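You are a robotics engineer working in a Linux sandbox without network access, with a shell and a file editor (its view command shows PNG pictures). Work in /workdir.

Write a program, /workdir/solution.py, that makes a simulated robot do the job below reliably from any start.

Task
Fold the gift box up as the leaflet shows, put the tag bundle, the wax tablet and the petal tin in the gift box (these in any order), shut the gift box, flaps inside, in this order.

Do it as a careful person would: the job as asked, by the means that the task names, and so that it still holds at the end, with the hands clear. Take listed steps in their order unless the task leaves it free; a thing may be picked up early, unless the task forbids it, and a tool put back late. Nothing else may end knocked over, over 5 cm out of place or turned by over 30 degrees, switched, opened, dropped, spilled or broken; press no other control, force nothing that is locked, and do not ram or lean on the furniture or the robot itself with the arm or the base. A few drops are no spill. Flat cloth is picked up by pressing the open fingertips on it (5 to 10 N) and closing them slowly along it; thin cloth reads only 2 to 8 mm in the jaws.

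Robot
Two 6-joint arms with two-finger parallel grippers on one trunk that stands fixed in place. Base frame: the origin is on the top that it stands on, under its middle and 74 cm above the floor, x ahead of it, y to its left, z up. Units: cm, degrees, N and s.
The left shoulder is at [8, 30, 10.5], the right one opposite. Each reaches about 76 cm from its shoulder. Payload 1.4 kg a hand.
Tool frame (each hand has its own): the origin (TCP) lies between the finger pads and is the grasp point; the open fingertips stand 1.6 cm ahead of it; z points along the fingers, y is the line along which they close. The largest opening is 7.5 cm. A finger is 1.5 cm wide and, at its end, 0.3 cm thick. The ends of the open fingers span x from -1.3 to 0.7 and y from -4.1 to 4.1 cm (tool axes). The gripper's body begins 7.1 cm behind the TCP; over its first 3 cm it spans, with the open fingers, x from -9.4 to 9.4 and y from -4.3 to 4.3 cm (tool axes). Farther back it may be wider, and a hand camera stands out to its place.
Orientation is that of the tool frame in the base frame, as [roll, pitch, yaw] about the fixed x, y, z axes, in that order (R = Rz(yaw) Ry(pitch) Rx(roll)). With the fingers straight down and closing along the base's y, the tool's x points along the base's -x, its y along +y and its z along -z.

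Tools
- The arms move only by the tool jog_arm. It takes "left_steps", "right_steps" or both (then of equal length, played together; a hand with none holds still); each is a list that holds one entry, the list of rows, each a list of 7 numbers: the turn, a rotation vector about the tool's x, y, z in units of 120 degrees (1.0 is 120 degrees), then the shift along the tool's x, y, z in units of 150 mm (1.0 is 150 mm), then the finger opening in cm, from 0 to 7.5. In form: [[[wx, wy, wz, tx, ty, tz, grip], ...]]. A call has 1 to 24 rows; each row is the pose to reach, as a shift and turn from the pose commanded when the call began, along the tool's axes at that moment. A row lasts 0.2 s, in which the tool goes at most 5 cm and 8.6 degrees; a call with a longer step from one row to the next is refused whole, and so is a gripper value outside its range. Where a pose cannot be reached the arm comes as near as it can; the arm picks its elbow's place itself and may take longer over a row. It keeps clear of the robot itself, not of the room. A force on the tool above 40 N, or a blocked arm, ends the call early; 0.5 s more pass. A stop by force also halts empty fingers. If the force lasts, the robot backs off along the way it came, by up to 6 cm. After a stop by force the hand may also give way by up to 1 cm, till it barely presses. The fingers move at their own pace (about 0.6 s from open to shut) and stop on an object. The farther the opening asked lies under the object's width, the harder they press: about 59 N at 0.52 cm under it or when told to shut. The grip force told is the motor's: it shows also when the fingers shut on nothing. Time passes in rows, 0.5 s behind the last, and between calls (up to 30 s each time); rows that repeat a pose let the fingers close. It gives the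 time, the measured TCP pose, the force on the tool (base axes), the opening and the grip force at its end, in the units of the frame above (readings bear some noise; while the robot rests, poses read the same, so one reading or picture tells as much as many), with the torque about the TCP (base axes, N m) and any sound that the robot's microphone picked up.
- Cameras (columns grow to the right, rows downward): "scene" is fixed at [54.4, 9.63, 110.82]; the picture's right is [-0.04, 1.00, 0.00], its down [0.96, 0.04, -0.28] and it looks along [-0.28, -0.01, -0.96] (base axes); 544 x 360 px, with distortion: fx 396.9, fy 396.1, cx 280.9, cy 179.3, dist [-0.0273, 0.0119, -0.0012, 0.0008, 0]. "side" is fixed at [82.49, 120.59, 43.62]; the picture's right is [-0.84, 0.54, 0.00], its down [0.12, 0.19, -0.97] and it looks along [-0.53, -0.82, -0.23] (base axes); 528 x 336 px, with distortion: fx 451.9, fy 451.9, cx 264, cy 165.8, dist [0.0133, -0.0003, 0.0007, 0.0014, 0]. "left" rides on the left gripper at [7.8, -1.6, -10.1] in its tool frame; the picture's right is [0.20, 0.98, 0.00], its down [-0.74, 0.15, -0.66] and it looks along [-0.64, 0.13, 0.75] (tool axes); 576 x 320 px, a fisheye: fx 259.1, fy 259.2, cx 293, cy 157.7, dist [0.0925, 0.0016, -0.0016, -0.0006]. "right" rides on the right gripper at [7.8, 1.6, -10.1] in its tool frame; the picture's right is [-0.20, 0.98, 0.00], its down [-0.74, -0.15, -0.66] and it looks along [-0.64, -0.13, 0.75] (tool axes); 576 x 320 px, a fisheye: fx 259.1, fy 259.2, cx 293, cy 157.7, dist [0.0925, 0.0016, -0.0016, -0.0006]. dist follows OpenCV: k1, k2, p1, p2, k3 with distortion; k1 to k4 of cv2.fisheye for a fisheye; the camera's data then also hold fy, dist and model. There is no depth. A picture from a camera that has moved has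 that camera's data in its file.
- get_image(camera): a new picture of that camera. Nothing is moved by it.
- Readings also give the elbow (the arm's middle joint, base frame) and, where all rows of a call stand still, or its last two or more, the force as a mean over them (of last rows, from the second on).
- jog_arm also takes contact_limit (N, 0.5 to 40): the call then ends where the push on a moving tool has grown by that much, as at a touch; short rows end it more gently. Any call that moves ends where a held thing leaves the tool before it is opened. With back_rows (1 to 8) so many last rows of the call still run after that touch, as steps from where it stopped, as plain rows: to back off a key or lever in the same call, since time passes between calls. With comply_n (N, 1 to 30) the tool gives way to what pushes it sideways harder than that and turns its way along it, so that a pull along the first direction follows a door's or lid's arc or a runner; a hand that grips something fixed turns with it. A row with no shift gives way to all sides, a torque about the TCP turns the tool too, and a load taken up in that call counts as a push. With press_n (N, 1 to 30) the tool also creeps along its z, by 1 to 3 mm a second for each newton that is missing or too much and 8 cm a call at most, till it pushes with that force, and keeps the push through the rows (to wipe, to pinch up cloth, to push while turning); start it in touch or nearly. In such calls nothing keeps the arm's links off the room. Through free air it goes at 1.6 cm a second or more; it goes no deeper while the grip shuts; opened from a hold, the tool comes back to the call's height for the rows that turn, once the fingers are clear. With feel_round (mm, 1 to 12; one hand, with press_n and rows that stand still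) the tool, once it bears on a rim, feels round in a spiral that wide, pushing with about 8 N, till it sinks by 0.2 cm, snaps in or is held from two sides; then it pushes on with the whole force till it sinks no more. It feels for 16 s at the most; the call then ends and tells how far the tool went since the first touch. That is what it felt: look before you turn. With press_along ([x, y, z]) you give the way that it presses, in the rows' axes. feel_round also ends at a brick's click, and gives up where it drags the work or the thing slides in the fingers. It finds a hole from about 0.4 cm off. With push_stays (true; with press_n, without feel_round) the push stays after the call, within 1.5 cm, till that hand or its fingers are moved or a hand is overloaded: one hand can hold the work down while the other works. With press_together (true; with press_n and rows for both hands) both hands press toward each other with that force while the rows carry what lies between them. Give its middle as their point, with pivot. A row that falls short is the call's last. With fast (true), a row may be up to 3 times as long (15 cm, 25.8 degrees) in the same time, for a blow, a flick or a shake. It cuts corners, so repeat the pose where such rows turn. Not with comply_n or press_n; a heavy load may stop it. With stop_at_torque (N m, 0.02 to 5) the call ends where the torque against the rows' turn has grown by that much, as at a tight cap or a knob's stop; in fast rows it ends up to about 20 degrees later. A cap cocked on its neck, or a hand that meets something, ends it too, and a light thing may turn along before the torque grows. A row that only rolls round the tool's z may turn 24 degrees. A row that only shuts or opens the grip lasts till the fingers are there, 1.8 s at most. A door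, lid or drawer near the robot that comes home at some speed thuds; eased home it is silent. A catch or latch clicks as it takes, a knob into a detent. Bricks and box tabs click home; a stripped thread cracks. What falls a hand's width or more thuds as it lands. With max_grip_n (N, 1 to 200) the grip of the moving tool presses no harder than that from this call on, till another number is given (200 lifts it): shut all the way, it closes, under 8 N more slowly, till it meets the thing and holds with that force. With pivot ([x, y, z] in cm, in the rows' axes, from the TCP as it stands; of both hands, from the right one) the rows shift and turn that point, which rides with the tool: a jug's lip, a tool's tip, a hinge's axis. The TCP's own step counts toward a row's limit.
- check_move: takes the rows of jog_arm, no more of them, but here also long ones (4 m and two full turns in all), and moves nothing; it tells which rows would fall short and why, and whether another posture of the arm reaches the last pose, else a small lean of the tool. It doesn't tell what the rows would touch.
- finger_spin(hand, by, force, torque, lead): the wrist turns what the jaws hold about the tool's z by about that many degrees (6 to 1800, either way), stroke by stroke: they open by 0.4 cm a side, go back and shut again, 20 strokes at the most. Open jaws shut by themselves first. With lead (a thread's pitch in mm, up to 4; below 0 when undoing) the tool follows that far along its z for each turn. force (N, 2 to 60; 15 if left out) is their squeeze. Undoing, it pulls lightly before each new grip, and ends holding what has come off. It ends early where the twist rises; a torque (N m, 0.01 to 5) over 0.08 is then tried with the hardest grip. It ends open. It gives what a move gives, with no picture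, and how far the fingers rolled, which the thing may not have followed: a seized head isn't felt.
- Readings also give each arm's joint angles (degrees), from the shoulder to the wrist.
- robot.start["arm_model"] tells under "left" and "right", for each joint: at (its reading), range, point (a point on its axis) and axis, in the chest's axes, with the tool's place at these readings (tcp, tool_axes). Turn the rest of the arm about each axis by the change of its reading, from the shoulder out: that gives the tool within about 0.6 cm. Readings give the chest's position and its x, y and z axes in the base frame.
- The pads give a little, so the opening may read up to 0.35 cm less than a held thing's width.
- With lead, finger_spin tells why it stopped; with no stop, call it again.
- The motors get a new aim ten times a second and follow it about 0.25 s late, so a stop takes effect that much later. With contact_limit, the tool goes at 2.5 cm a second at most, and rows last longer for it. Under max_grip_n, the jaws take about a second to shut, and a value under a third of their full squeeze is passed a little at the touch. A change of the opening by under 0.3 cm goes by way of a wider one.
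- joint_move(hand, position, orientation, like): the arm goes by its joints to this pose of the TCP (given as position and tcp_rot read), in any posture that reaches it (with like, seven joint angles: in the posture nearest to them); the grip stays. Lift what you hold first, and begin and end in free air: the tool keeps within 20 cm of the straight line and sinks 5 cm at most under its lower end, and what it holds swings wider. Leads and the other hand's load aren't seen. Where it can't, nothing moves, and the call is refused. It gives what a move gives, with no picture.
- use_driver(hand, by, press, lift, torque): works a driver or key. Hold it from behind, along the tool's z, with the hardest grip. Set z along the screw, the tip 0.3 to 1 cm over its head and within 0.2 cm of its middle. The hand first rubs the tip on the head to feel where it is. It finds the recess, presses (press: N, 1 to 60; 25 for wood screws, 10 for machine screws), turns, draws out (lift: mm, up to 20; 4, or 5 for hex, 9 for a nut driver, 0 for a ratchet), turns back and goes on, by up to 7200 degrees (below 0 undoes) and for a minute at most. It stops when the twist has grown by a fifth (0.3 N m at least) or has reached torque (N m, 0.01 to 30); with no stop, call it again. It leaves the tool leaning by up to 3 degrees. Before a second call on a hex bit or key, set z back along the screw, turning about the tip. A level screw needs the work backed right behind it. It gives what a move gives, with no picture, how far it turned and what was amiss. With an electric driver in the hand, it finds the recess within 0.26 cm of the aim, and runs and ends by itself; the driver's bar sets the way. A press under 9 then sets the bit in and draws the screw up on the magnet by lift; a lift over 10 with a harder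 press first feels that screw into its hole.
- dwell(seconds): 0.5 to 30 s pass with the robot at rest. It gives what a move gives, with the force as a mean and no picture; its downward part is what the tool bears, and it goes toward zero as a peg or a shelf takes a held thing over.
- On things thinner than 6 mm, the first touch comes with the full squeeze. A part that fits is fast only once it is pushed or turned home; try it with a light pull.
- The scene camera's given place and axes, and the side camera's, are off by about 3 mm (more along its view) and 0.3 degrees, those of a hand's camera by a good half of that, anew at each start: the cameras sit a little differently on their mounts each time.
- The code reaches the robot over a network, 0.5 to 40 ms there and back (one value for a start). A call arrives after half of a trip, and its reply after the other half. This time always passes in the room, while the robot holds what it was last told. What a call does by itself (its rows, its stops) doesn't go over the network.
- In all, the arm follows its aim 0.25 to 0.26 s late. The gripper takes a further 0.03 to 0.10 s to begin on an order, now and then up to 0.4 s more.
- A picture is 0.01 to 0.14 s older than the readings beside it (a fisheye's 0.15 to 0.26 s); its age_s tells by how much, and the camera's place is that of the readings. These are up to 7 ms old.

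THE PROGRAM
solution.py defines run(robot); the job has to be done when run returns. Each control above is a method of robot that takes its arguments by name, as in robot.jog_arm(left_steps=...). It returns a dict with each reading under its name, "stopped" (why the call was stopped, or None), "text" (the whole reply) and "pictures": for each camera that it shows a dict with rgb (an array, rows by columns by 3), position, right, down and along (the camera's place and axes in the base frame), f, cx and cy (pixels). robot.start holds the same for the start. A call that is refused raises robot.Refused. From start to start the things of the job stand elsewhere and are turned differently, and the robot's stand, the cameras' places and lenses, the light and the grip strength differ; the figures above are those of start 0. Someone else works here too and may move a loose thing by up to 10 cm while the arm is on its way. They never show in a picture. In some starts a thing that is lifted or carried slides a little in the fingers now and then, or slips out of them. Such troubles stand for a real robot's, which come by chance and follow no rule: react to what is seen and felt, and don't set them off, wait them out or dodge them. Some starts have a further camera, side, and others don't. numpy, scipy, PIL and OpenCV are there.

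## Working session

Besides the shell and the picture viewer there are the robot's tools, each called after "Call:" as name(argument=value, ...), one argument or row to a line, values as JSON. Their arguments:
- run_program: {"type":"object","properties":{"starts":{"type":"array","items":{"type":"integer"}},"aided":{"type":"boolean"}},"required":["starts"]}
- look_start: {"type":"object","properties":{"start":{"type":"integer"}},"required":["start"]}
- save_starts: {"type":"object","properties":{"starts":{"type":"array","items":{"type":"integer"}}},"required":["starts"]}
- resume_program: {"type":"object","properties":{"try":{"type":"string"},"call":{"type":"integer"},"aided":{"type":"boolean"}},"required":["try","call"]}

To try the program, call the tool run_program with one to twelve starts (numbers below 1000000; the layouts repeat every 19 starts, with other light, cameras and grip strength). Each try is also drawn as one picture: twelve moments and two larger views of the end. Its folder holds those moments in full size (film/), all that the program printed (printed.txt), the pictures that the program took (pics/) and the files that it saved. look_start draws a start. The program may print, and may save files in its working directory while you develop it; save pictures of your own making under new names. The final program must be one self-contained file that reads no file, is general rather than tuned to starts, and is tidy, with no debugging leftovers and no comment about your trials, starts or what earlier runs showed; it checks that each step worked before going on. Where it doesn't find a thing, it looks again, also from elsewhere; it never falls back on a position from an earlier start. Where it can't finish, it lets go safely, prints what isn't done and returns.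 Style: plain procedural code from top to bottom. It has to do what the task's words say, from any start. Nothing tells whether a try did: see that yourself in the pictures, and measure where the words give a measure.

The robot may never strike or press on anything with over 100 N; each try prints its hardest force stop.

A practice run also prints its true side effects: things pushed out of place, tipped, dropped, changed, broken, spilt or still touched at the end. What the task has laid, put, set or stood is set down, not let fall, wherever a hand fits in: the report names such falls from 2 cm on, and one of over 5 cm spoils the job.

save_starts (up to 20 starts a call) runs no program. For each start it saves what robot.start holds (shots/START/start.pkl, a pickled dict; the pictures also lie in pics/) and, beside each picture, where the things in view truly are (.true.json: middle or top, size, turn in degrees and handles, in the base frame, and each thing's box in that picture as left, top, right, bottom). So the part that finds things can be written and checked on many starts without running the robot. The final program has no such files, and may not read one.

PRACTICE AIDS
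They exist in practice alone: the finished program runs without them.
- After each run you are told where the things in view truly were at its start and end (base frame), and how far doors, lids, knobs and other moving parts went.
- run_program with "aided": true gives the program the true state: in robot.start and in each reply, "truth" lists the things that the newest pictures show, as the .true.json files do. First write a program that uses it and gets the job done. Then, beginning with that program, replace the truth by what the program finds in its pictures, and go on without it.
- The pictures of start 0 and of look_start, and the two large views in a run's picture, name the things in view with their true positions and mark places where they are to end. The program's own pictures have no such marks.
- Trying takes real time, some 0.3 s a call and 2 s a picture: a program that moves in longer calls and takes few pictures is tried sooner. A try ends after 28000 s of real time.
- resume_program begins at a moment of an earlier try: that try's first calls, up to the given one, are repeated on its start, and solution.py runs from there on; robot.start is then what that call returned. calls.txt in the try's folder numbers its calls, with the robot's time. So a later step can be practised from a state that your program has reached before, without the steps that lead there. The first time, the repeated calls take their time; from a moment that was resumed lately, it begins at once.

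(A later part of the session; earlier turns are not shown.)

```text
truly, at the end (base frame, cm): gift box middle [21.8, -12.9, 0.2], turned -12.0 degrees; tag bundle middle [27.0, -13.9, 1.1], turned 166.0 degrees; gift box inside top [21.9, -12.7, 0.3], turned -12.0 degrees; wax tablet middle [16.0, -11.5, 1.1], turned -11.0 degrees; petal tin middle [21.1, -11.9, 1.2], turned -17.0 degrees; gift box right front ear middle [26.8, -20.1, 2.3], turned to 89.5 degrees (shut 90.0, open 0.0); gift box right lid wing middle [30.5, -14.3, 3.0], turned to 87.5 degrees (shut 90.0, open 0.0); gift box right side middle [30.8, -14.9, 2.3], turned to 89.7 degrees (shut 90.0, open 0.0); gift box wall top middle [20.5, -18.7, 4.5], turned to 87.0 degrees (shut 90.0, open 0.0); gift box lid flap middle [20.7, -17.9, 2.9], turned to 87.0 degrees (shut 90.0, open 0.0); gift box front wall middle [20.5, -19.0, 2.3], turned to 89.3 degrees (shut 90.0, open 0.0); gift box inner wall middle [20.6, -18.3, 2.4], turned to 92.0 degrees (shut 90.0, open 0.0); gift box right back ear middle [29.7, -8.5, 2.3], turned to 89.3 degrees (shut 90.0, open 0.0); gift box lid middle [22.0, -12.2, 4.5], turned to 92.3 degrees (shut 90.0, open 0.0); gift box back wall middle [23.2, -6.6, 2.3], turned to 86.9 degrees (shut 90.0, open 0.0); gift box left front ear middle [14.2, -17.3, 2.3], turned to 89.5 degrees (shut 90.0, open 0.0)
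truly, parts that move: gift box left front ear turns from 90 (shut) to 0 (open) degrees: -0 at the start, -22.2 to 139.4 on the way, 89.5 at the end; gift box inner wall turns from 90 (shut) to 0 (open) degrees: 0 at the start, -1.5 to 111.2 on the way, 92 at the end; gift box wall top turns from 90 (shut) to 0 (open) degrees: -0 at the start, -0 to 98.7 on the way, 87 at the end; gift box left side turns from 90 (shut) to 0 (open) degrees: 0 at the start, 0 to 143.9 on the way, 89.7 at the end; gift box front wall turns from 90 (shut) to 0 (open) degrees: -0 at the start, -0.1 to 92.2 on the way, 89.3 at the end; gift box left back ear turns from 90 (shut) to 0 (open) degrees: 0 at the start, -22.1 to 139.8 on the way, 89.3 at the end; gift box right front ear turns from 90 (shut) to 0 (open) degrees: -0 at the start, -23.3 to 139.6 on the way, 89.5 at the end; gift box back wall turns from 90 (shut) to 0 (open) degrees: -0 at the start, -1.7 to 90.6 on the way, 86.9 at the end
 136 s  move the petal tin aside: carried out
 184 s  move the box within reach: carried out
 232 s  move the box within reach: carried out
 303 s  raise a side: carried out
 374 s  raise a side: carried out
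 433 s  turn an ear in: carried out
 516 s  turn an ear in: carried out
 580 s  turn an ear in: carried out
 662 s  turn an ear in: carried out
 720 s  raise the front wall: carried out
 793 s  crease the front wall's top: carried out
 865 s  lock the inner wall: cut short
 936 s  lock the inner wall: carried out
 983 s  press the tabs home: carried out
1051 s  raise the back wall: carried out
1095 s  press the tabs home: carried out
1130 s  move the box within reach: carried out
1210 s  turn a wing in: carried out
1288 s  turn a wing in: carried out
1318 s  move the box within reach: carried out
1374 s  turn the flap in: carried out
1394 s  press the tabs home: carried out
1430 s  put the tag bundle in: carried out
1456 s  get the wax tablet into the open: carried out
1486 s  put the wax tablet in: carried out
1505 s  make room for the tin: carried out
1527 s  move the box within reach: carried out
1561 s  put the petal tin in: carried out
1640 s  shut the lid: carried out
Done: the gift box is folded, packed and shut.

start 113: the program ran to its end; ended at 1672 s after 594 calls; force stops 2, the hardest at 40 N; side effects: none; picture: runs/078_start113/film.png
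truly, at the start (base frame, cm): gift box middle [19.2, -14.6, 0.2], turned 83.0 degrees; tag bundle middle [13.8, -47.8, 0.8], turned 23.0 degrees; gift box inside top [19.1, -14.5, 0.3], turned 83.0 degrees; wax tablet middle [26.4, -34.3, 0.8], turned -168.0 degrees; petal tin middle [23.9, 14.9, 0.9], turned 148.0 degrees; gift box left front ear middle [26.4, -26.8, 0.2], turned to -0.0 degrees (shut 90.0, open 0.0); gift box inner wall middle [32.5, -16.2, 0.2], turned to -0.0 degrees (shut 90.0, open 0.0); gift box wall top middle [30.1, -15.9, 0.2], turned to -0.0 degrees (shut 90.0, open 0.0); gift box front wall middle [27.6, -15.6, 0.2], turned to -0.0 degrees (shut 90.0, open 0.0); gift box left side middle [17.9, -25.8, 0.2], turned to 0.0 degrees (shut 90.0, open 0.0); gift box right front ear middle [29.2, -4.4, 0.2], turned to -0.0 degrees (shut 90.0, open 0.0); gift box left back ear middle [9.6, -24.7, 0.2], turned to 0.0 degrees (shut 90.0, open 0.0); gift box right side middle [20.6, -3.3, 0.2], turned to 0.0 degrees (shut 90.0, open 0.0); gift box back wall middle [10.9, -13.5, 0.2], turned to -0.0 degrees (shut 90.0, open 0.0); gift box right back ear middle [12.3, -2.3, 0.2], turned to 0.0 degrees (shut 90.0, open 0.0); gift box left lid wing middle [1.5, -22.8, 0.2], turned to 0.0 degrees (shut 90.0, open 0.0)
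truly, at the end (base frame, cm): gift box middle [19.3, 11.5, 0.2], turned -165.0 degrees; tag bundle middle [14.2, 9.4, 1.1], turned 10.0 degrees; gift box inside top [19.3, 11.3, 0.3], turned -165.0 degrees; wax tablet middle [25.0, 12.3, 1.1], turned -164.0 degrees; petal tin middle [19.8, 12.1, 1.2], turned 135.0 degrees; gift box left front ear middle [24.0, 18.9, 2.3], turned to 89.5 degrees (shut 90.0, open 0.0); gift box left side middle [28.1, 13.9, 2.3], turned to 89.5 degrees (shut 90.0, open 0.0); gift box left lid wing middle [27.9, 13.4, 2.9], turned to 87.4 degrees (shut 90.0, open 0.0); gift box wall top middle [17.7, 17.2, 4.5], turned to 85.2 degrees (shut 90.0, open 0.0); gift box left back ear middle [27.3, 7.5, 2.3], turned to 89.3 degrees (shut 90.0, open 0.0); gift box front wall middle [17.6, 17.6, 2.3], turned to 89.3 degrees (shut 90.0, open 0.0); gift box lid flap middle [17.9, 16.4, 2.7], turned to 86.3 degrees (shut 90.0, open 0.0); gift box inner wall middle [17.8, 16.9, 2.4], turned to 93.9 degrees (shut 90.0, open 0.0); gift box lid middle [19.5, 10.8, 4.4], turned to 93.1 degrees (shut 90.0, open 0.0); gift box back wall middle [21.0, 5.4, 2.3], turned to 87.0 degrees (shut 90.0, open 0.0); gift box right front ear middle [11.5, 15.5, 2.3], turned to 89.5 degrees (shut 90.0, open 0.0)
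truly, parts that move: gift box left front ear turns from 90 (shut) to 0 (open) degrees: -0 at the start, -11.8 to 139.9 on the way, 89.5 at the end; gift box inner wall turns from 90 (shut) to 0 (open) degrees: -0 at the start, -2.1 to 110.6 on the way, 93.9 at the end; gift box wall top turns from 90 (shut) to 0 (open) degrees: -0 at the start, -0 to 97.8 on the way, 85.2 at the end; gift box front wall turns from 90 (shut) to 0 (open) degrees: -0 at the start, -0.2 to 93.9 on the way, 89.3 at the end; gift box left side turns from 90 (shut) to 0 (open) degrees: 0 at the start, 0 to 140 on the way, 89.5 at the end; gift box right front ear turns from 90 (shut) to 0 (open) degrees: -0 at the start, -14.3 to 140 on the way, 89.5 at the end; gift box left back ear turns from 90 (shut) to 0 (open) degrees: 0 at the start, -11.8 to 140.1 on the way, 89.3 at the end; gift box right side turns from 90 (shut) to 0 (open) degrees: 0 at the start, 0 to 141.2 on the way, 89.5 at the end
 137 s  move the petal tin aside: carried out
 172 s  move the box within reach: carried out
 209 s  raise a side: cut short
 248 s  raise a side: cut short
 318 s  raise a side: carried out
 389 s  raise a side: carried out
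 448 s  turn an ear in: carried out
 526 s  turn an ear in: carried out
 591 s  turn an ear in: carried out
 674 s  turn an ear in: carried out
 732 s  raise the front wall: carried out
 804 s  crease the front wall's top: carried out
 868 s  lock the inner wall: carried out
 914 s  press the tabs home: carried out
 982 s  raise the back wall: carried out
1024 s  press the tabs home: carried out
1066 s  move the box within reach: carried out
1146 s  turn a wing in: carried out
1224 s  turn a wing in: carried out
1249 s  move the box within reach: carried out
1304 s  turn the flap in: carried out
1325 s  press the tabs home: carried out
1362 s  put the wax tablet in: carried out
1402 s  put the tag bundle in: carried out
1422 s  make room for the tin: carried out
1455 s  move the box within reach: carried out
1542 s  move the petal tin aside: carried out
1566 s  move the box within reach: carried out
1592 s  put the petal tin in: carried out
1672 s  shut the lid: carried out
Done: the gift box is folded, packed and shut.

start 114: the program ran to its end; ended at 1673 s after 610 calls; force stops 0; side effects: none; picture: runs/078_start114/film.png
truly, at the start (base frame, cm): gift box middle [18.3, 0.5, 0.2], turned 89.0 degrees; tag bundle middle [12.6, -19.4, 0.8], turned -97.0 degrees; gift box inside top [18.2, 0.5, 0.3], turned 89.0 degrees; wax tablet middle [27.2, -32.1, 0.8], turned 33.0 degrees; petal tin middle [31.2, 24.4, 0.9], turned -63.0 degrees; gift box right front ear middle [27.2, 11.7, 0.2], turned to -0.0 degrees (shut 90.0, open 0.0); gift box left front ear middle [26.8, -10.9, 0.2], turned to -0.0 degrees (shut 90.0, open 0.0); gift box right side middle [18.5, 11.8, 0.2], turned to 0.0 degrees (shut 90.0, open 0.0); gift box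 left side middle [18.1, -10.8, 0.2], turned to 0.0 degrees (shut 90.0, open 0.0); gift box inner wall middle [31.7, 0.3, 0.2], turned to 0.0 degrees (shut 90.0, open 0.0); gift box wall top middle [29.2, 0.3, 0.2], turned to -0.0 degrees (shut 90.0, open 0.0); gift box front wall middle [26.8, 0.4, 0.2], turned to -0.0 degrees (shut 90.0, open 0.0); gift box right back ear middle [10.2, 12.0, 0.2], turned to 0.0 degrees (shut 90.0, open 0.0); gift box left back ear middle [9.8, -10.6, 0.2], turned to 0.0 degrees (shut 90.0, open 0.0); gift box back wall middle [9.9, 0.7, 0.2], turned to -0.0 degrees (shut 90.0, open 0.0); gift box right lid wing middle [1.9, 11.1, 0.2], turned to 0.0 degrees (shut 90.0, open 0.0)
truly, at the end (base frame, cm): gift box middle [21.6, -4.7, 0.2], turned -29.0 degrees; tag bundle middle [26.1, -6.9, 1.1], turned -30.0 degrees; gift box inside top [21.7, -4.5, 0.3], turned -29.0 degrees; wax tablet middle [16.9, -1.1, 1.1], turned 149.0 degrees; petal tin middle [20.9, -3.8, 1.2], turned -71.0 degrees; gift box right side middle [29.6, -9.2, 2.3], turned to 89.7 degrees (shut 90.0, open 0.0); gift box right front ear middle [24.4, -13.0, 2.3], turned to 89.5 degrees (shut 90.0, open 0.0); gift box right lid wing middle [29.5, -8.6, 2.8], turned to 87.5 degrees (shut 90.0, open 0.0); gift box wall top middle [18.7, -9.9, 4.5], turned to 87.9 degrees (shut 90.0, open 0.0); gift box right back ear middle [30.4, -2.8, 2.3], turned to 89.3 degrees (shut 90.0, open 0.0); gift box front wall middle [18.6, -10.2, 2.3], turned to 89.3 degrees (shut 90.0, open 0.0); gift box lid flap middle [19.1, -9.1, 2.6], turned to 86.1 degrees (shut 90.0, open 0.0); gift box inner wall middle [18.9, -9.5, 2.4], turned to 91.2 degrees (shut 90.0, open 0.0);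 gift box lid middle [22.0, -4.1, 4.4], turned to 93.4 degrees (shut 90.0, open 0.0); gift box back wall middle [24.8, 0.9, 2.3], turned to 87.0 degrees (shut 90.0, open 0.0); gift box left back ear middle [18.7, 3.8, 2.3], turned to 89.3 degrees (shut 90.0, open 0.0)
truly, parts that move: gift box right front ear turns from 90 (shut) to 0 (open) degrees: -0 at the start, -16.2 to 145.7 on the way, 89.5 at the end; gift box left front ear turns from 90 (shut) to 0 (open) degrees: -0 at the start, -13 to 140 on the way, 89.5 at the end; gift box right side turns from 90 (shut) to 0 (open) degrees: 0 at the start, 0 to 141.7 on the way, 89.7 at the end; gift box left side turns from 90 (shut) to 0 (open) degrees: 0 at the start, 0 to 140.6 on the way, 89.7 at the end; gift box inner wall turns from 90 (shut) to 0 (open) degrees: 0 at the start, -7.3 to 109.2 on the way, 91.2 at the end; gift box wall top turns from 90 (shut) to 0 (open) degrees: -0 at the start, -0.1 to 98.7 on the way, 87.9 at the end; gift box front wall turns from 90 (shut) to 0 (open) degrees: -0 at the start, -0.2 to 99.2 on the way, 89.3 at the end; gift box right back ear turns from 90 (shut) to 0 (open) degrees: 0 at the start, -16.2 to 138.7 on the way, 89.3 at the end
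 142 s  move the box within reach: carried out
 210 s  raise a side: carried out
 280 s  raise a side: carried out
 347 s  raise a side: carried out
 406 s  turn an ear in: carried out
 485 s  turn an ear in: carried out
 549 s  turn an ear in: carried out
 624 s  turn an ear in: carried out
 678 s  raise the front wall: carried out
 728 s  crease the front wall's top: cut short
 800 s  crease the front wall's top: carried out
 856 s  move the box within reach: carried out
 907 s  lock the inner wall: cut short
 973 s  lock the inner wall: carried out
1014 s  press the tabs home: carried out
1082 s  raise the back wall: carried out
1122 s  press the tabs home: carried out
1208 s  turn a wing in: carried out
1281 s  turn a wing in: carried out
1334 s  turn the flap in: carried out
1369 s  press the tabs home: carried out
1408 s  move the box within reach: carried out
1444 s  put the wax tablet in: carried out
1464 s  put the tag bundle in: cut short
1494 s  put the tag bundle in: carried out
1514 s  make room for the tin: carried out
1538 s  move the box within reach: carried out
1592 s  put the petal tin in: carried out
1673 s  shut the lid: carried out
Done: the gift box is folded, packed and shut.

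start 115: the program ran to its end; ended at 1544 s after 541 calls; force stops 0; side effects: none; picture: runs/078_start115/film.png
truly, at the start (base frame, cm): gift box middle [17.5, -9.6, 0.2], turned 118.0 degrees; tag bundle middle [23.5, -33.3, 0.8], turned -48.0 degrees; gift box inside top [17.4, -9.7, 0.3], turned 118.0 degrees; wax tablet middle [20.0, -48.8, 0.8], turned -2.0 degrees; petal tin middle [11.4, 11.3, 0.9], turned -176.0 degrees; gift box left front ear middle [30.5, -15.4, 0.2], turned to -0.0 degrees (shut 90.0, open 0.0); gift box left side middle [22.9, -19.5, 0.2], turned to 0.0 degrees (shut 90.0, open 0.0); gift box left back ear middle [15.5, -23.5, 0.2], turned to 0.0 degrees (shut 90.0, open 0.0); gift box wall top middle [27.1, -4.4, 0.2], turned to -0.0 degrees (shut 90.0, open 0.0); gift box front wall middle [24.9, -5.6, 0.2], turned to -0.0 degrees (shut 90.0, open 0.0); gift box inner wall middle [29.3, -3.2, 0.2], turned to -0.0 degrees (shut 90.0, open 0.0); gift box right front ear middle [19.7, 4.5, 0.2], turned to -0.0 degrees (shut 90.0, open 0.0); gift box left lid wing middle [7.8, -26.5, 0.2], turned to 0.0 degrees (shut 90.0, open 0.0); gift box back wall middle [10.1, -13.6, 0.2], turned to -0.0 degrees (shut 90.0, open 0.0); gift box lid middle [3.2, -17.3, 0.2], turned to -0.0 degrees (shut 90.0, open 0.0); gift box right side middle [12.1, 0.4, 0.2], turned to 0.0 degrees (shut 90.0, open 0.0)
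truly, at the end (base frame, cm): gift box middle [22.6, 13.2, 0.2], turned -167.0 degrees; tag bundle middle [17.4, 10.6, 1.1], turned 16.0 degrees; gift box inside top [22.6, 13.1, 0.3], turned -167.0 degrees; wax tablet middle [28.2, 13.8, 1.1], turned -165.0 degrees; petal tin middle [22.8, 13.5, 1.2], turned -164.0 degrees; gift box left front ear middle [27.5, 20.5, 2.3], turned to 89.5 degrees (shut 90.0, open 0.0); gift box left lid wing middle [31.2, 14.8, 2.9], turned to 87.4 degrees (shut 90.0, open 0.0); gift box left side middle [31.5, 15.4, 2.3], turned to 89.6 degrees (shut 90.0, open 0.0); gift box wall top middle [21.2, 19.0, 4.5], turned to 90.4 degrees (shut 90.0, open 0.0); gift box lid flap middle [21.4, 18.2, 2.7], turned to 86.5 degrees (shut 90.0, open 0.0); gift box front wall middle [21.2, 19.4, 2.3], turned to 89.3 degrees (shut 90.0, open 0.0); gift box inner wall middle [21.3, 18.7, 2.3], turned to 88.7 degrees (shut 90.0, open 0.0); gift box left back ear middle [30.5, 9.0, 2.3], turned to 89.3 degrees (shut 90.0, open 0.0); gift box lid middle [22.8, 12.5, 4.5], turned to 92.9 degrees (shut 90.0, open 0.0); gift box back wall middle [24.1, 7.0, 2.3], turned to 87.0 degrees (shut 90.0, open 0.0); gift box right front ear middle [15.0, 17.5, 2.3], turned to 89.5 degrees (shut 90.0, open 0.0)
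truly, parts that move: gift box left front ear turns from 90 (shut) to 0 (open) degrees: -0 at the start, -10.1 to 140.4 on the way, 89.5 at the end; gift box left side turns from 90 (shut) to 0 (open) degrees: 0 at the start, 0 to 139.2 on the way, 89.6 at the end; gift box left back ear turns from 90 (shut) to 0 (open) degrees: 0 at the start, -10.1 to 140 on the way, 89.3 at the end; gift box wall top turns from 90 (shut) to 0 (open) degrees: -0 at the start, -0 to 98.8 on the way, 90.4 at the end; gift box front wall turns from 90 (shut) to 0 (open) degrees: -0 at the start, -0.2 to 91.9 on the way, 89.3 at the end; gift box inner wall turns from 90 (shut) to 0 (open) degrees: -0 at the start, -0.9 to 110.4 on the way, 88.7 at the end; gift box right front ear turns from 90 (shut) to 0 (open) degrees: -0 at the start, -12.8 to 140.3 on the way, 89.5 at the end; gift box left lid wing turns from 90 (shut) to 0 (open) degrees: 0 at the start, 0 to 143.1 on the way, 87.4 at the end
 136 s  move the petal tin aside: carried out
 172 s  move the box within reach: carried out
 222 s  move the box within reach: carried out
 290 s  raise a side: carried out
 360 s  raise a side: carried out
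 420 s  turn an ear in: carried out
 501 s  turn an ear in: carried out
 565 s  turn an ear in: carried out
 647 s  turn an ear in: carried out
 705 s  raise the front wall: carried out
 776 s  crease the front wall's top: carried out
 848 s  lock the inner wall: carried out
 893 s  press the tabs home: carried out
 961 s  raise the back wall: carried out
1004 s  press the tabs home: carried out
1047 s  move the box within reach: carried out
1129 s  turn a wing in: carried out
1204 s  turn a wing in: carried out
1238 s  move the box within reach: carried out
1292 s  turn the flap in: carried out
1312 s  press the tabs home: carried out
1361 s  put the wax tablet in: carried out
1393 s  put the tag bundle in: carried out
1412 s  make room for the tin: carried out
1465 s  put the petal tin in: carried out
1544 s  shut the lid: carried out
Done: the gift box is folded, packed and shut.

start 116: the program ran to its end; ended at 1490 s after 533 calls; force stops 0; side effects: none; picture: runs/078_start116/film.png
truly, at the start (base frame, cm): gift box middle [16.7, 13.4, 0.2], turned 93.0 degrees; tag bundle middle [22.4, -10.7, 0.8], turned -106.0 degrees; gift box inside top [16.6, 13.4, 0.3], turned 93.0 degrees; wax tablet middle [0.9, -9.8, 0.8], turned -106.0 degrees; petal tin middle [17.5, 41.4, 0.9], turned -114.0 degrees; gift box right front ear middle [24.8, 25.1, 0.2], turned to -0.0 degrees (shut 90.0, open 0.0); gift box inner wall middle [30.1, 14.0, 0.2], turned to -0.0 degrees (shut 90.0, open 0.0); gift box wall top middle [27.6, 13.9, 0.2], turned to -0.0 degrees (shut 90.0, open 0.0); gift box front wall middle [25.2, 13.8, 0.2], turned to -0.0 degrees (shut 90.0, open 0.0); gift box right side middle [16.2, 24.7, 0.2], turned to 0.0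 degrees (shut 90.0, open 0.0); gift box left front ear middle [25.9, 2.5, 0.2], turned to -0.0 degrees (shut 90.0, open 0.0); gift box right back ear middle [7.9, 24.3, 0.2], turned to 0.0 degrees (shut 90.0, open 0.0); gift box left side middle [17.3, 2.1, 0.2], turned to 0.0 degrees (shut 90.0, open 0.0); gift box back wall middle [8.3, 13.0, 0.2], turned to -0.0 degrees (shut 90.0, open 0.0); gift box right lid wing middle [-0.3, 22.9, 0.2], turned to 0.0 degrees (shut 90.0, open 0.0); gift box left back ear middle [8.9, 1.7, 0.2], turned to 0.0 degrees (shut 90.0, open 0.0)
truly, at the end (base frame, cm): gift box middle [21.6, -12.7, 0.2], turned -14.0 degrees; tag bundle middle [27.2, -13.3, 1.1], turned -12.0 degrees; gift box inside top [21.6, -12.5, 0.3], turned -14.0 degrees; petal tin middle [21.5, -11.7, 1.2], turned 164.0 degrees; gift box right front ear middle [26.4, -20.0, 2.3], turned to 89.5 degrees (shut 90.0, open 0.0); gift box right side middle [30.5, -14.8, 2.3], turned to 89.5 degrees (shut 90.0, open 0.0); gift box right lid wing middle [30.2, -14.3, 2.8], turned to 87.4 degrees (shut 90.0, open 0.0); gift box wall top middle [20.2, -18.5, 4.5], turned to 88.6 degrees (shut 90.0, open 0.0); gift box front wall middle [20.1, -18.8, 2.3], turned to 89.3 degrees (shut 90.0, open 0.0); gift box lid flap middle [20.4, -17.6, 2.7], turned to 86.2 degrees (shut 90.0, open 0.0); gift box inner wall middle [20.3, -18.1, 2.4], turned to 90.4 degrees (shut 90.0, open 0.0); gift box right back ear middle [29.5, -8.5, 2.3], turned to 89.3 degrees (shut 90.0, open 0.0); gift box lid middle [21.7, -12.0, 4.4], turned to 93.2 degrees (shut 90.0, open 0.0); gift box back wall middle [23.1, -6.5, 2.3], turned to 87.0 degrees (shut 90.0, open 0.0); gift box left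 front ear middle [13.9, -16.9, 2.3], turned to 89.5 degrees (shut 90.0, open 0.0); gift box left lid wing middle [13.1, -10.2, 2.8], turned to 87.4 degrees (shut 90.0, open 0.0)
truly, parts that move: gift box right front ear turns from 90 (shut) to 0 (open) degrees: -0 at the start, -17.5 to 140 on the way, 89.5 at the end; gift box inner wall turns from 90 (shut) to 0 (open) degrees: -0 at the start, -1.5 to 110 on the way, 90.4 at the end; gift box wall top turns from 90 (shut) to 0 (open) degrees: -0 at the start, -0 to 98.8 on the way, 88.6 at the end; gift box front wall turns from 90 (shut) to 0 (open) degrees: -0 at the start, -0.2 to 91.7 on the way, 89.3 at the end; gift box right side turns from 90 (shut) to 0 (open) degrees: 0 at the start, 0 to 142.2 on the way, 89.5 at the end; gift box left front ear turns from 90 (shut) to 0 (open) degrees: -0 at the start, -17.6 to 140.3 on the way, 89.5 at the end; gift box right back ear turns from 90 (shut) to 0 (open) degrees: 0 at the start, -17.4 to 140 on the way, 89.3 at the end; gift box left side turns from 90 (shut) to 0 (open) degrees: 0 at the start, 0 to 142.2 on the way, 89.5 at the end
 127 s  move the tag bundle aside: carried out
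 161 s  move the box within reach: carried out
 229 s  raise a side: carried out
 299 s  raise a side: carried out
 361 s  turn an ear in: carried out
 431 s  turn an ear in: carried out
 493 s  turn an ear in: carried out
 569 s  turn an ear in: carried out
 628 s  raise the front wall: carried out
 700 s  crease the front wall's top: carried out
 775 s  lock the inner wall: carried out
 822 s  press the tabs home: carried out
 889 s  raise the back wall: carried out
 930 s  press the tabs home: carried out
 973 s  move the box within reach: carried out
1056 s  turn a wing in: carried out
1136 s  turn a wing in: carried out
1174 s  move the tag bundle aside: carried out
1194 s  move the box within reach: carried out
1250 s  turn the flap in: carried out
1270 s  press the tabs home: carried out
1304 s  put the tag bundle in: carried out
1334 s  put the wax tablet in: carried out
1354 s  make room for the tin: carried out
1378 s  get the petal tin into the open: carried out
1410 s  put the petal tin in: carried out
1490 s  shut the lid: carried out
Done: the gift box is folded, packed and shut.

start 117: the program ran to its end; ended at 1784 s after 630 calls; force stops 0; side effects: none; picture: runs/078_start117/film.png
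truly, at the start (base frame, cm): gift box middle [22.0, 4.6, 0.2], turned 158.0 degrees; tag bundle middle [36.6, -23.2, 0.8], turned -82.0 degrees; gift box inside top [21.9, 4.4, 0.3], turned 158.0 degrees; wax tablet middle [38.6, -10.6, 0.8], turned 169.0 degrees; petal tin middle [2.1, 13.9, 0.9], turned 138.0 degrees; gift box inner wall middle [26.9, 17.0, 0.2], turned to -0.0 degrees (shut 90.0, open 0.0); gift box left lid wing middle [25.4, -14.6, 0.2], turned to 0.0 degrees (shut 90.0, open 0.0); gift box wall top middle [26.0, 14.7, 0.2], turned to -0.0 degrees (shut 90.0, open 0.0); gift box left front ear middle [35.6, 8.4, 0.2], turned to -0.0 degrees (shut 90.0, open 0.0); gift box front wall middle [25.1, 12.4, 0.2], turned to -0.0 degrees (shut 90.0, open 0.0); gift box left back ear middle [29.3, -7.3, 0.2], turned to 0.0 degrees (shut 90.0, open 0.0); gift box right front ear middle [14.7, 16.8, 0.2], turned to -0.0 degrees (shut 90.0, open 0.0); gift box lid flap middle [13.1, -17.5, 0.2], turned to 0.0 degrees (shut 90.0, open 0.0); gift box lid middle [15.9, -10.6, 0.2], turned to -0.0 degrees (shut 90.0, open 0.0); gift box left side middle [32.5, 0.4, 0.2], turned to 0.0 degrees (shut 90.0, open 0.0); gift box back wall middle [18.8, -3.2, 0.2], turned to -0.0 degrees (shut 90.0, open 0.0)
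truly, at the end (base frame, cm): gift box middle [21.6, -12.9, 0.2], turned -12.0 degrees; tag bundle middle [26.9, -13.6, 1.1], turned -16.0 degrees; gift box inside top [21.7, -12.7, 0.3], turned -12.0 degrees; wax tablet middle [15.7, -10.8, 1.1], turned 168.0 degrees; petal tin middle [21.4, -11.8, 1.2], turned -57.0 degrees; gift box right front ear middle [26.7, -20.0, 2.3], turned to 89.5 degrees (shut 90.0, open 0.0); gift box right side middle [30.6, -14.8, 2.3], turned to 89.7 degrees (shut 90.0, open 0.0); gift box right lid wing middle [30.3, -14.3, 2.9], turned to 87.5 degrees (shut 90.0, open 0.0); gift box wall top middle [20.4, -18.7, 4.5], turned to 87.7 degrees (shut 90.0, open 0.0); gift box front wall middle [20.3, -19.0, 2.3], turned to 89.3 degrees (shut 90.0, open 0.0); gift box lid flap middle [20.5, -17.9, 2.8], turned to 86.5 degrees (shut 90.0, open 0.0); gift box inner wall middle [20.4, -18.3, 2.4], turned to 91.4 degrees (shut 90.0, open 0.0); gift box right back ear middle [29.4, -8.5, 2.3], turned to 89.3 degrees (shut 90.0, open 0.0); gift box lid middle [21.8, -12.2, 4.5], turned to 92.9 degrees (shut 90.0, open 0.0); gift box back wall middle [23.0, -6.6, 2.3], turned to 87.0 degrees (shut 90.0, open 0.0); gift box left front ear middle [14.1, -17.3, 2.3], turned to 89.5 degrees (shut 90.0, open 0.0)
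truly, parts that move: gift box inner wall turns from 90 (shut) to 0 (open) degrees: -0 at the start, -0.3 to 109.7 on the way, 91.4 at the end; gift box left lid wing turns from 90 (shut) to 0 (open) degrees: 0 at the start, 0 to 144.2 on the way, 87.5 at the end; gift box wall top turns from 90 (shut) to 0 (open) degrees: -0 at the start, -0 to 98.8 on the way, 87.7 at the end; gift box left front ear turns from 90 (shut) to 0 (open) degrees: -0 at the start, -20.9 to 140.7 on the way, 89.5 at the end; gift box front wall turns from 90 (shut) to 0 (open) degrees: -0 at the start, -0.2 to 91.2 on the way, 89.3 at the end; gift box left back ear turns from 90 (shut) to 0 (open) degrees: 0 at the start, -20.9 to 139.9 on the way, 89.3 at the end; gift box right front ear turns from 90 (shut) to 0 (open) degrees: -0 at the start, -12.6 to 139.8 on the way, 89.5 at the end; gift box lid flap turns from 90 (shut) to 0 (open) degrees: 0 at the start, 0 to 123.9 on the way, 86.5 at the end
 143 s  move the box within reach: carried out
 198 s  move the box within reach: carried out
 253 s  move the box within reach: carried out
 307 s  move the box within reach: carried out
 362 s  move the box within reach: carried out
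 417 s  move the box within reach: carried out
 487 s  raise a side: carried out
 555 s  raise a side: carried out
 618 s  turn an ear in: carried out
 682 s  turn an ear in: carried out
 746 s  turn an ear in: carried out
 800 s  move the box within reach: carried out
 873 s  turn an ear in: carried out
 937 s  raise the front wall: carried out
1007 s  crease the front wall's top: carried out
1067 s  lock the inner wall: carried out
1109 s  press the tabs home: carried out
1173 s  raise the back wall: carried out
1213 s  press the tabs home: carried out
1294 s  turn a wing in: carried out
1363 s  turn a wing in: carried out
1416 s  turn the flap in: carried out
1450 s  press the tabs home: carried out
1490 s  move the box within reach: carried out
1525 s  put the tag bundle in: carried out
1553 s  put the wax tablet in: carried out
1574 s  make room for the tin: carried out
1623 s  get the petal tin into the open: carried out
1651 s  move the box within reach: carried out
1707 s  put the petal tin in: carried out
1784 s  shut the lid: carried out
Done: the gift box is folded, packed and shut.

start 118: the program ran to its end; ended at 1427 s after 486 calls; force stops 1, the hardest at 40 N; side effects: none; picture: runs/078_start118/film.png
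truly, at the start (base frame, cm): gift box middle [21.1, -14.9, 0.2], turned 81.0 degrees; tag bundle middle [15.3, -48.8, 0.8], turned -97.0 degrees; gift box inside top [21.0, -14.9, 0.3], turned 81.0 degrees; wax tablet middle [22.0, -31.7, 0.8], turned 79.0 degrees; petal tin middle [16.4, 4.8, 0.9], turned 156.0 degrees; gift box left front ear middle [27.8, -27.4, 0.2], turned to -0.0 degrees (shut 90.0, open 0.0); gift box inner wall middle [34.3, -17.1, 0.2], turned to -0.0 degrees (shut 90.0, open 0.0); gift box wall top middle [31.9, -16.7, 0.2], turned to -0.0 degrees (shut 90.0, open 0.0); gift box front wall middle [29.5, -16.3, 0.2], turned to -0.0 degrees (shut 90.0, open 0.0); gift box left side middle [19.3, -26.1, 0.2], turned to 0.0 degrees (shut 90.0, open 0.0); gift box right front ear middle [31.5, -5.1, 0.2], turned to -0.0 degrees (shut 90.0, open 0.0); gift box left back ear middle [11.1, -24.7, 0.2], turned to 0.0 degrees (shut 90.0, open 0.0); gift box right side middle [23.0, -3.7, 0.2], turned to 0.0 degrees (shut 90.0, open 0.0); gift box back wall middle [12.8, -13.5, 0.2], turned to -0.0 degrees (shut 90.0, open 0.0); gift box right back ear middle [14.7, -2.4, 0.2], turned to 0.0 degrees (shut 90.0, open 0.0); gift box left lid wing middle [3.1, -22.3, 0.2], turned to 0.0 degrees (shut 90.0, open 0.0)
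truly, at the end (base frame, cm): gift box middle [17.7, 15.2, 0.2], turned 147.0 degrees; tag bundle middle [18.2, 10.7, 3.1], turned -177.0 degrees; gift box inside top [17.6, 15.1, 0.3], turned 147.0 degrees; wax tablet middle [22.2, 11.8, 1.1], turned 147.0 degrees; petal tin middle [22.4, 29.0, 0.9], turned -115.0 degrees; gift box left front ear middle [26.3, 16.7, 2.3], turned to 89.5 degrees (shut 90.0, open 0.0); gift box wall top middle [20.9, 20.2, 4.5], turned to 88.8 degrees (shut 90.0, open 0.0); gift box front wall middle [21.1, 20.5, 2.3], turned to 89.3 degrees (shut 90.0, open 0.0); gift box inner wall middle [20.7, 19.9, 2.4], turned to 90.2 degrees (shut 90.0, open 0.0); gift box left side middle [25.4, 10.3, 2.3], turned to 89.6 degrees (shut 90.0, open 0.0); gift box right front ear middle [15.5, 23.7, 2.3], turned to 89.5 degrees (shut 90.0, open 0.0); gift box left back ear middle [20.0, 6.4, 2.3], turned to 84.4 degrees (shut 90.0, open 0.0); gift box right side middle [10.0, 20.2, 2.3], turned to 89.1 degrees (shut 90.0, open 0.0); gift box left lid wing middle [17.5, -1.3, 7.3], turned to 85.8 degrees (shut 90.0, open 0.0); gift box back wall middle [13.3, 8.5, 1.4], turned to 34.2 degrees (shut 90.0, open 0.0); gift box right back ear middle [8.6, 13.7, 2.3], turned to 83.6 degrees (shut 90.0, open 0.0)
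truly, parts that move: gift box left front ear turns from 90 (shut) to 0 (open) degrees: -0 at the start, -12.4 to 140.2 on the way, 89.5 at the end; gift box inner wall turns from 90 (shut) to 0 (open) degrees: -0 at the start, -1.6 to 110.5 on the way, 90.2 at the end; gift box wall top turns from 90 (shut) to 0 (open) degrees: -0 at the start, -0 to 98.7 on the way, 88.8 at the end; gift box front wall turns from 90 (shut) to 0 (open) degrees: -0 at the start, -0.3 to 92.2 on the way, 89.3 at the end; gift box left side turns from 90 (shut) to 0 (open) degrees: 0 at the start, 0 to 140.3 on the way, 89.6 at the end; gift box right front ear turns from 90 (shut) to 0 (open) degrees: -0 at the start, -27.9 to 140.3 on the way, 89.5 at the end; gift box left back ear turns from 90 (shut) to 0 (open) degrees: 0 at the start, -12.4 to 139.6 on the way, 84.4 at the end; gift box right side turns from 90 (shut) to 0 (open) degrees: 0 at the start, 0 to 146.4 on the way, 89.1 at the end
 136 s  move the wax tablet aside: carried out
 168 s  move the petal tin aside: carried out
 201 s  move the box within reach: carried out
 270 s  raise a side: carried out
 343 s  raise a side: carried out
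 402 s  turn an ear in: carried out
 475 s  turn an ear in: carried out
 542 s  turn an ear in: carried out
 625 s  turn an ear in: carried out
 683 s  raise the front wall: carried out
 752 s  crease the front wall's top: carried out
 816 s  lock the inner wall: carried out
 861 s  press the tabs home: carried out
 932 s  raise the back wall: carried out
 976 s  press the tabs home: carried out
1024 s  move the box within reach: carried out
1107 s  turn a wing in: carried out
1184 s  turn a wing in: carried out
1217 s  move the box within reach: carried out
1270 s  turn the flap in: carried out
1291 s  press the tabs home: carried out
1321 s  move the box within reach: carried out
1351 s  get the wax tablet into the open: carried out
1383 s  put the wax tablet in: carried out
1426 s  put the tag bundle in: cut short
Not done: putting the things in the gift box and shutting it (could not put the tag bundle in).

start 119: the program ran to its end; ended at 1704 s after 589 calls; force stops 0; side effects: none; picture: runs/078_start119/film.png
truly, at the start (base frame, cm): gift box middle [18.8, 7.8, 0.2], turned 93.0 degrees; tag bundle middle [0.9, -14.5, 0.8], turned -157.0 degrees; gift box inside top [18.6, 7.8, 0.3], turned 93.0 degrees; wax tablet middle [25.7, -12.2, 0.8], turned 90.0 degrees; petal tin middle [24.8, 28.4, 0.9], turned 87.0 degrees; gift box right front ear middle [26.9, 19.4, 0.2], turned to -0.0 degrees (shut 90.0, open 0.0); gift box inner wall middle [32.1, 8.3, 0.2], turned to -0.0 degrees (shut 90.0, open 0.0); gift box wall top middle [29.7, 8.2, 0.2], turned to -0.0 degrees (shut 90.0, open 0.0); gift box right side middle [18.3, 19.1, 0.2], turned to 0.0 degrees (shut 90.0, open 0.0); gift box front wall middle [27.2, 8.1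, 0.2], turned to -0.0 degrees (shut 90.0, open 0.0); gift box left front ear middle [27.9, -3.1, 0.2], turned to -0.0 degrees (shut 90.0, open 0.0); gift box right back ear middle [9.9, 18.7, 0.2], turned to 0.0 degrees (shut 90.0, open 0.0); gift box left side middle [19.3, -3.5, 0.2], turned to 0.0 degrees (shut 90.0, open 0.0); gift box back wall middle [10.3, 7.4, 0.2], turned to -0.0 degrees (shut 90.0, open 0.0); gift box left back ear middle [10.9, -3.9, 0.2], turned to 0.0 degrees (shut 90.0, open 0.0); gift box right lid wing middle [1.7, 17.3, 0.2], turned to 0.0 degrees (shut 90.0, open 0.0)
truly, at the end (base frame, cm): gift box middle [23.1, -9.1, 0.2], turned -1.0 degrees; tag bundle middle [28.9, -9.1, 1.1], turned 177.0 degrees; gift box inside top [23.1, -8.9, 0.3], turned -1.0 degrees; wax tablet middle [17.8, -8.7, 1.1], turned 179.0 degrees; petal tin middle [23.0, -8.6, 1.2], turned 58.0 degrees; gift box right front ear middle [29.5, -15.2, 2.3], turned to 89.5 degrees (shut 90.0, open 0.0); gift box wall top middle [23.0, -15.1, 4.5], turned to 87.7 degrees (shut 90.0, open 0.0); gift box right side middle [32.3, -9.3, 2.3], turned to 89.7 degrees (shut 90.0, open 0.0); gift box right lid wing middle [31.9, -8.8, 2.8], turned to 87.5 degrees (shut 90.0, open 0.0); gift box front wall middle [23.0, -15.4, 2.3], turned to 89.3 degrees (shut 90.0, open 0.0); gift box inner wall middle [23.0, -14.7, 2.4], turned to 91.3 degrees (shut 90.0, open 0.0); gift box lid flap middle [23.0, -14.2, 2.5], turned to 85.6 degrees (shut 90.0, open 0.0); gift box lid middle [23.2, -8.4, 4.4], turned to 93.9 degrees (shut 90.0, open 0.0); gift box left front ear middle [16.6, -14.9, 2.3], turned to 89.5 degrees (shut 90.0, open 0.0); gift box right back ear middle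 [30.0, -3.3, 2.3], turned to 89.3 degrees (shut 90.0, open 0.0); gift box back wall middle [23.3, -2.7, 2.3], turned to 87.1 degrees (shut 90.0, open 0.0)
truly, parts that move: gift box right front ear turns from 90 (shut) to 0 (open) degrees: -0 at the start, -12.1 to 139.8 on the way, 89.5 at the end; gift box inner wall turns from 90 (shut) to 0 (open) degrees: -0 at the start, -1.4 to 110.1 on the way, 91.3 at the end; gift box wall top turns from 90 (shut) to 0 (open) degrees: -0 at the start, -0 to 98.7 on the way, 87.7 at the end; gift box right side turns from 90 (shut) to 0 (open) degrees: 0 at the start, 0 to 140.1 on the way, 89.7 at the end; gift box front wall turns from 90 (shut) to 0 (open) degrees: -0 at the start, -0.2 to 93.2 on the way, 89.3 at the end; gift box left front ear turns from 90 (shut) to 0 (open) degrees: -0 at the start, -10.4 to 140.2 on the way, 89.5 at the end; gift box right back ear turns from 90 (shut) to 0 (open) degrees: 0 at the start, -12 to 139.3 on the way, 89.3 at the end; gift box left side turns from 90 (shut) to 0 (open) degrees: 0 at the start, 0 to 139.3 on the way, 89.7 at the end
 131 s  move the wax tablet aside: carried out
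 164 s  move the box within reach: carried out
 236 s  raise a side: carried out
 284 s  move the box within reach: carried out
 354 s  raise a side: carried out
 425 s  raise a side: carried out
 484 s  turn an ear in: carried out
 556 s  turn an ear in: carried out
 620 s  turn an ear in: carried out
 702 s  turn an ear in: carried out
 760 s  raise the front wall: carried out
 832 s  crease the front wall's top: carried out
 897 s  lock the inner wall: carried out
 944 s  press the tabs home: carried out
1014 s  raise the back wall: carried out
1056 s  press the tabs home: carried out
1090 s  move the box within reach: carried out
1170 s  turn a wing in: carried out
1250 s  turn a wing in: carried out
1282 s  move the box within reach: carried out
1339 s  turn the flap in: carried out
1361 s  press the tabs home: carried out
1396 s  put the wax tablet in: cut short
1426 s  put the wax tablet in: carried out
1450 s  get the tag bundle into the open: carried out
1498 s  move the box within reach: carried out
1528 s  get the tag bundle into the open: carried out
1556 s  put the tag bundle in: carried out
1578 s  make room for the tin: carried out
1604 s  put the petal tin in: carried out
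1621 s  move the box within reach: carried out
1704 s  shut the lid: carried out
Done: the gift box is folded, packed and shut.

start 120: the program ran to its end; ended at 1522 s after 528 calls; force stops 0; side effects: none; picture: runs/078_start120/film.png
truly, at the start (base frame, cm): gift box middle [18.5, -9.0, 0.2], turned 89.0 degrees; tag bundle middle [24.5, -36.4, 0.8], turned -45.0 degrees; gift box inside top [18.3, -9.0, 0.3], turned 89.0 degrees; wax tablet middle [17.9, -48.0, 0.8], turned -111.0 degrees; petal tin middle [17.5, 13.9, 0.9], turned -156.0 degrees; gift box left front ear middle [26.8, -20.5, 0.2], turned to -0.0 degrees (shut 90.0, open 0.0); gift box inner wall middle [31.8, -9.3, 0.2], turned to -0.0 degrees (shut 90.0, open 0.0); gift box wall top middle [29.4, -9.3, 0.2], turned to -0.0 degrees (shut 90.0, open 0.0); gift box left side middle [18.2, -20.3, 0.2], turned to 0.0 degrees (shut 90.0, open 0.0); gift box front wall middle [26.9, -9.2, 0.2], turned to -0.0 degrees (shut 90.0, open 0.0); gift box right front ear middle [27.3, 2.1, 0.2], turned to -0.0 degrees (shut 90.0, open 0.0); gift box left back ear middle [9.8, -20.1, 0.2], turned to 0.0 degrees (shut 90.0, open 0.0); gift box right side middle [18.7, 2.3, 0.2], turned to 0.0 degrees (shut 90.0, open 0.0); gift box back wall middle [10.0, -8.8, 0.2], turned to -0.0 degrees (shut 90.0, open 0.0); gift box left lid wing middle [1.6, -18.9, 0.2], turned to 0.0 degrees (shut 90.0, open 0.0); gift box right back ear middle [10.4, 2.5, 0.2], turned to 0.0 degrees (shut 90.0, open 0.0)
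truly, at the end (base frame, cm): gift box middle [21.3, -9.8, 0.2], turned -1.0 degrees; tag bundle middle [26.3, -9.6, 1.1], turned 0.0 degrees; gift box inside top [21.3, -9.6, 0.3], turned -1.0 degrees; petal tin middle [21.0, -9.2, 1.2], turned -135.0 degrees; gift box right front ear middle [27.6, -15.9, 2.3], turned to 89.5 degrees (shut 90.0, open 0.0); gift box wall top middle [21.2, -15.7, 4.5], turned to 87.7 degrees (shut 90.0, open 0.0); gift box right lid wing middle [30.1, -9.5, 3.0], turned to 87.4 degrees (shut 90.0, open 0.0); gift box right side middle [30.5, -10.0, 2.3], turned to 89.6 degrees (shut 90.0, open 0.0); gift box front wall middle [21.2, -16.1, 2.3], turned to 89.3 degrees (shut 90.0, open 0.0); gift box lid flap middle [21.2, -14.9, 3.1], turned to 87.6 degrees (shut 90.0, open 0.0); gift box inner wall middle [21.2, -15.4, 2.4], turned to 91.3 degrees (shut 90.0, open 0.0); gift box lid middle [21.3, -9.1, 4.6], turned to 91.5 degrees (shut 90.0, open 0.0); gift box right back ear middle [28.2, -4.0, 2.3], turned to 89.3 degrees (shut 90.0, open 0.0); gift box left front ear middle [14.7, -15.6, 2.3], turned to 89.5 degrees (shut 90.0, open 0.0); gift box back wall middle [21.5, -3.4, 2.3], turned to 86.9 degrees (shut 90.0, open 0.0); gift box left lid wing middle [12.6, -9.2, 3.0], turned to 87.4 degrees (shut 90.0, open 0.0)
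truly, parts that move: gift box left front ear turns from 90 (shut) to 0 (open) degrees: -0 at the start, -8.6 to 140.1 on the way, 89.5 at the end; gift box inner wall turns from 90 (shut) to 0 (open) degrees: -0 at the start, -1.3 to 111.3 on the way, 91.3 at the end; gift box wall top turns from 90 (shut) to 0 (open) degrees: -0 at the start, -0.1 to 98.8 on the way, 87.7 at the end; gift box left side turns from 90 (shut) to 0 (open) degrees: 0 at the start, 0 to 138.5 on the way, 89.6 at the end; gift box front wall turns from 90 (shut) to 0 (open) degrees: -0 at the start, -0.3 to 92.8 on the way, 89.3 at the end; gift box right front ear turns from 90 (shut) to 0 (open) degrees: -0 at the start, -13.8 to 139.6 on the way, 89.5 at the end; gift box left back ear turns from 90 (shut) to 0 (open) degrees: 0 at the start, -8.6 to 139.9 on the way, 89.3 at the end; gift box right side turns from 90 (shut) to 0 (open) degrees: 0 at the start, 0 to 141 on the way, 89.6 at the end
 131 s  move the petal tin aside: carried out
 160 s  move the petal tin aside: carried out
 192 s  move the box within reach: carried out
 261 s  raise a side: carried out
 333 s  raise a side: carried out
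 391 s  turn an ear in: carried out
 471 s  turn an ear in: carried out
 537 s  turn an ear in: carried out
 622 s  turn an ear in: carried out
 679 s  raise the front wall: carried out
 748 s  crease the front wall's top: carried out
 813 s  lock the inner wall: carried out
 859 s  press the tabs home: carried out
 928 s  raise the back wall: carried out
 971 s  press the tabs home: carried out
1018 s  move the box within reach: carried out
1100 s  turn a wing in: carried out
1178 s  turn a wing in: carried out
1202 s  move the box within reach: cut short
1233 s  move the box within reach: carried out
1287 s  turn the flap in: carried out
1308 s  press the tabs home: carried out
1339 s  put the tag bundle in: carried out
1368 s  put the wax tablet in: carried out
1388 s  make room for the tin: carried out
1409 s  move the box within reach: carried out
1443 s  put the petal tin in: carried out
1522 s  shut the lid: carried out
Done: the gift box is folded, packed and shut.

start 121: the program ran to its end; ended at 288 s after 129 calls; force stops 4, the hardest at 40 N; side effects: none; picture: runs/078_start121/film.png
truly, at the start (base frame, cm): gift box middle [20.1, -8.2, 0.2], turned 94.0 degrees; tag bundle middle [2.4, -47.6, 0.8], turned 89.0 degrees; gift box inside top [19.9, -8.2, 0.3], turned 94.0 degrees; wax tablet middle [18.2, -39.2, 0.8], turned -31.0 degrees; petal tin middle [16.9, 18.8, 0.9], turned 73.0 degrees; gift box left front ear middle [29.5, -18.8, 0.2], turned to -0.0 degrees (shut 90.0, open 0.0); gift box left side middle [20.8, -19.4, 0.2], turned to 0.0 degrees (shut 90.0, open 0.0); gift box inner wall middle [33.4, -7.2, 0.2], turned to -0.0 degrees (shut 90.0, open 0.0); gift box wall top middle [30.9, -7.4, 0.2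], turned to -0.0 degrees (shut 90.0, open 0.0); gift box front wall middle [28.5, -7.6, 0.2], turned to -0.0 degrees (shut 90.0, open 0.0); gift box right front ear middle [27.9, 3.7, 0.2], turned to -0.0 degrees (shut 90.0, open 0.0); gift box left back ear middle [12.5, -20.0, 0.2], turned to 0.0 degrees (shut 90.0, open 0.0); gift box right side middle [19.3, 3.1, 0.2], turned to 0.0 degrees (shut 90.0, open 0.0); gift box back wall middle [11.7, -8.7, 0.2], turned to -0.0 degrees (shut 90.0, open 0.0); gift box left lid wing middle [4.2, -19.6, 0.2], turned to 0.0 degrees (shut 90.0, open 0.0); gift box right back ear middle [10.9, 2.5, 0.2], turned to 0.0 degrees (shut 90.0, open 0.0)
truly, at the end (base frame, cm): gift box middle [27.5, 0.3, 0.2], turned 93.0 degrees; tag bundle middle [2.4, -47.6, 0.8], turned 89.0 degrees; gift box inside top [27.4, 0.3, 0.3], turned 93.0 degrees; wax tablet middle [18.2, -39.2, 0.8], turned -31.0 degrees; petal tin middle [16.9, 18.8, 0.9], turned 73.0 degrees; gift box right front ear middle [35.6, 12.0, 0.2], turned to -0.0 degrees (shut 90.0, open 0.0); gift box left front ear middle [36.7, -10.5, 0.2], turned to -0.0 degrees (shut 90.0, open 0.0); gift box right side middle [27.0, 11.6, 0.2], turned to 0.2 degrees (shut 90.0, open 0.0); gift box left side middle [28.1, -11.0, 0.2], turned to 0.3 degrees (shut 90.0, open 0.0); gift box left back ear middle [19.8, -11.4, 0.2], turned to 0.2 degrees (shut 90.0, open 0.0); gift box right back ear middle [18.6, 11.2, 0.2], turned to 0.1 degrees (shut 90.0, open 0.0); gift box inner wall middle [40.9, 1.0, 0.1], turned to -0.0 degrees (shut 90.0, open 0.0); gift box wall top middle [38.4, 0.9, 0.1], turned to -0.0 degrees (shut 90.0, open 0.0); gift box front wall middle [36.0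, 0.8, 0.1], turned to -0.2 degrees (shut 90.0, open 0.0); gift box left lid wing middle [11.5, -10.8, 0.2], turned to 0.0 degrees (shut 90.0, open 0.0); gift box right lid wing middle [10.5, 9.8, 0.2], turned to 0.0 degrees (shut 90.0, open 0.0)
truly, parts that move: gift box left front ear turns from 90 (shut) to 0 (open) degrees: -0 at the start, -0 to -0 on the way, -0 at the end; gift box left side turns from 90 (shut) to 0 (open) degrees: 0 at the start, 0 to 0.3 on the way, 0.3 at the end; gift box inner wall turns from 90 (shut) to 0 (open) degrees: -0 at the start, -0 to -0 on the way, -0 at the end; gift box wall top turns from 90 (shut) to 0 (open) degrees: -0 at the start, -0 to -0 on the way, -0 at the end; gift box front wall turns from 90 (shut) to 0 (open) degrees: -0 at the start, -0.2 to 0.1 on the way, -0.2 at the end; gift box right front ear turns from 90 (shut) to 0 (open) degrees: -0 at the start, -0 to -0 on the way, -0 at the end; gift box left back ear turns from 90 (shut) to 0 (open) degrees: 0 at the start, 0 to 0.2 on the way, 0.2 at the end; gift box right side turns from 90 (shut) to 0 (open) degrees: 0 at the start, 0 to 0.2 on the way, 0.2 at the end
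 137 s  move the box within reach: carried out
 175 s  raise a side: cut short
 214 s  raise a side: cut short
 253 s  raise a side: cut short
 288 s  raise a side: cut short
Not done: folding the gift box up, putting the things in and shutting it (could not raise a side).
```

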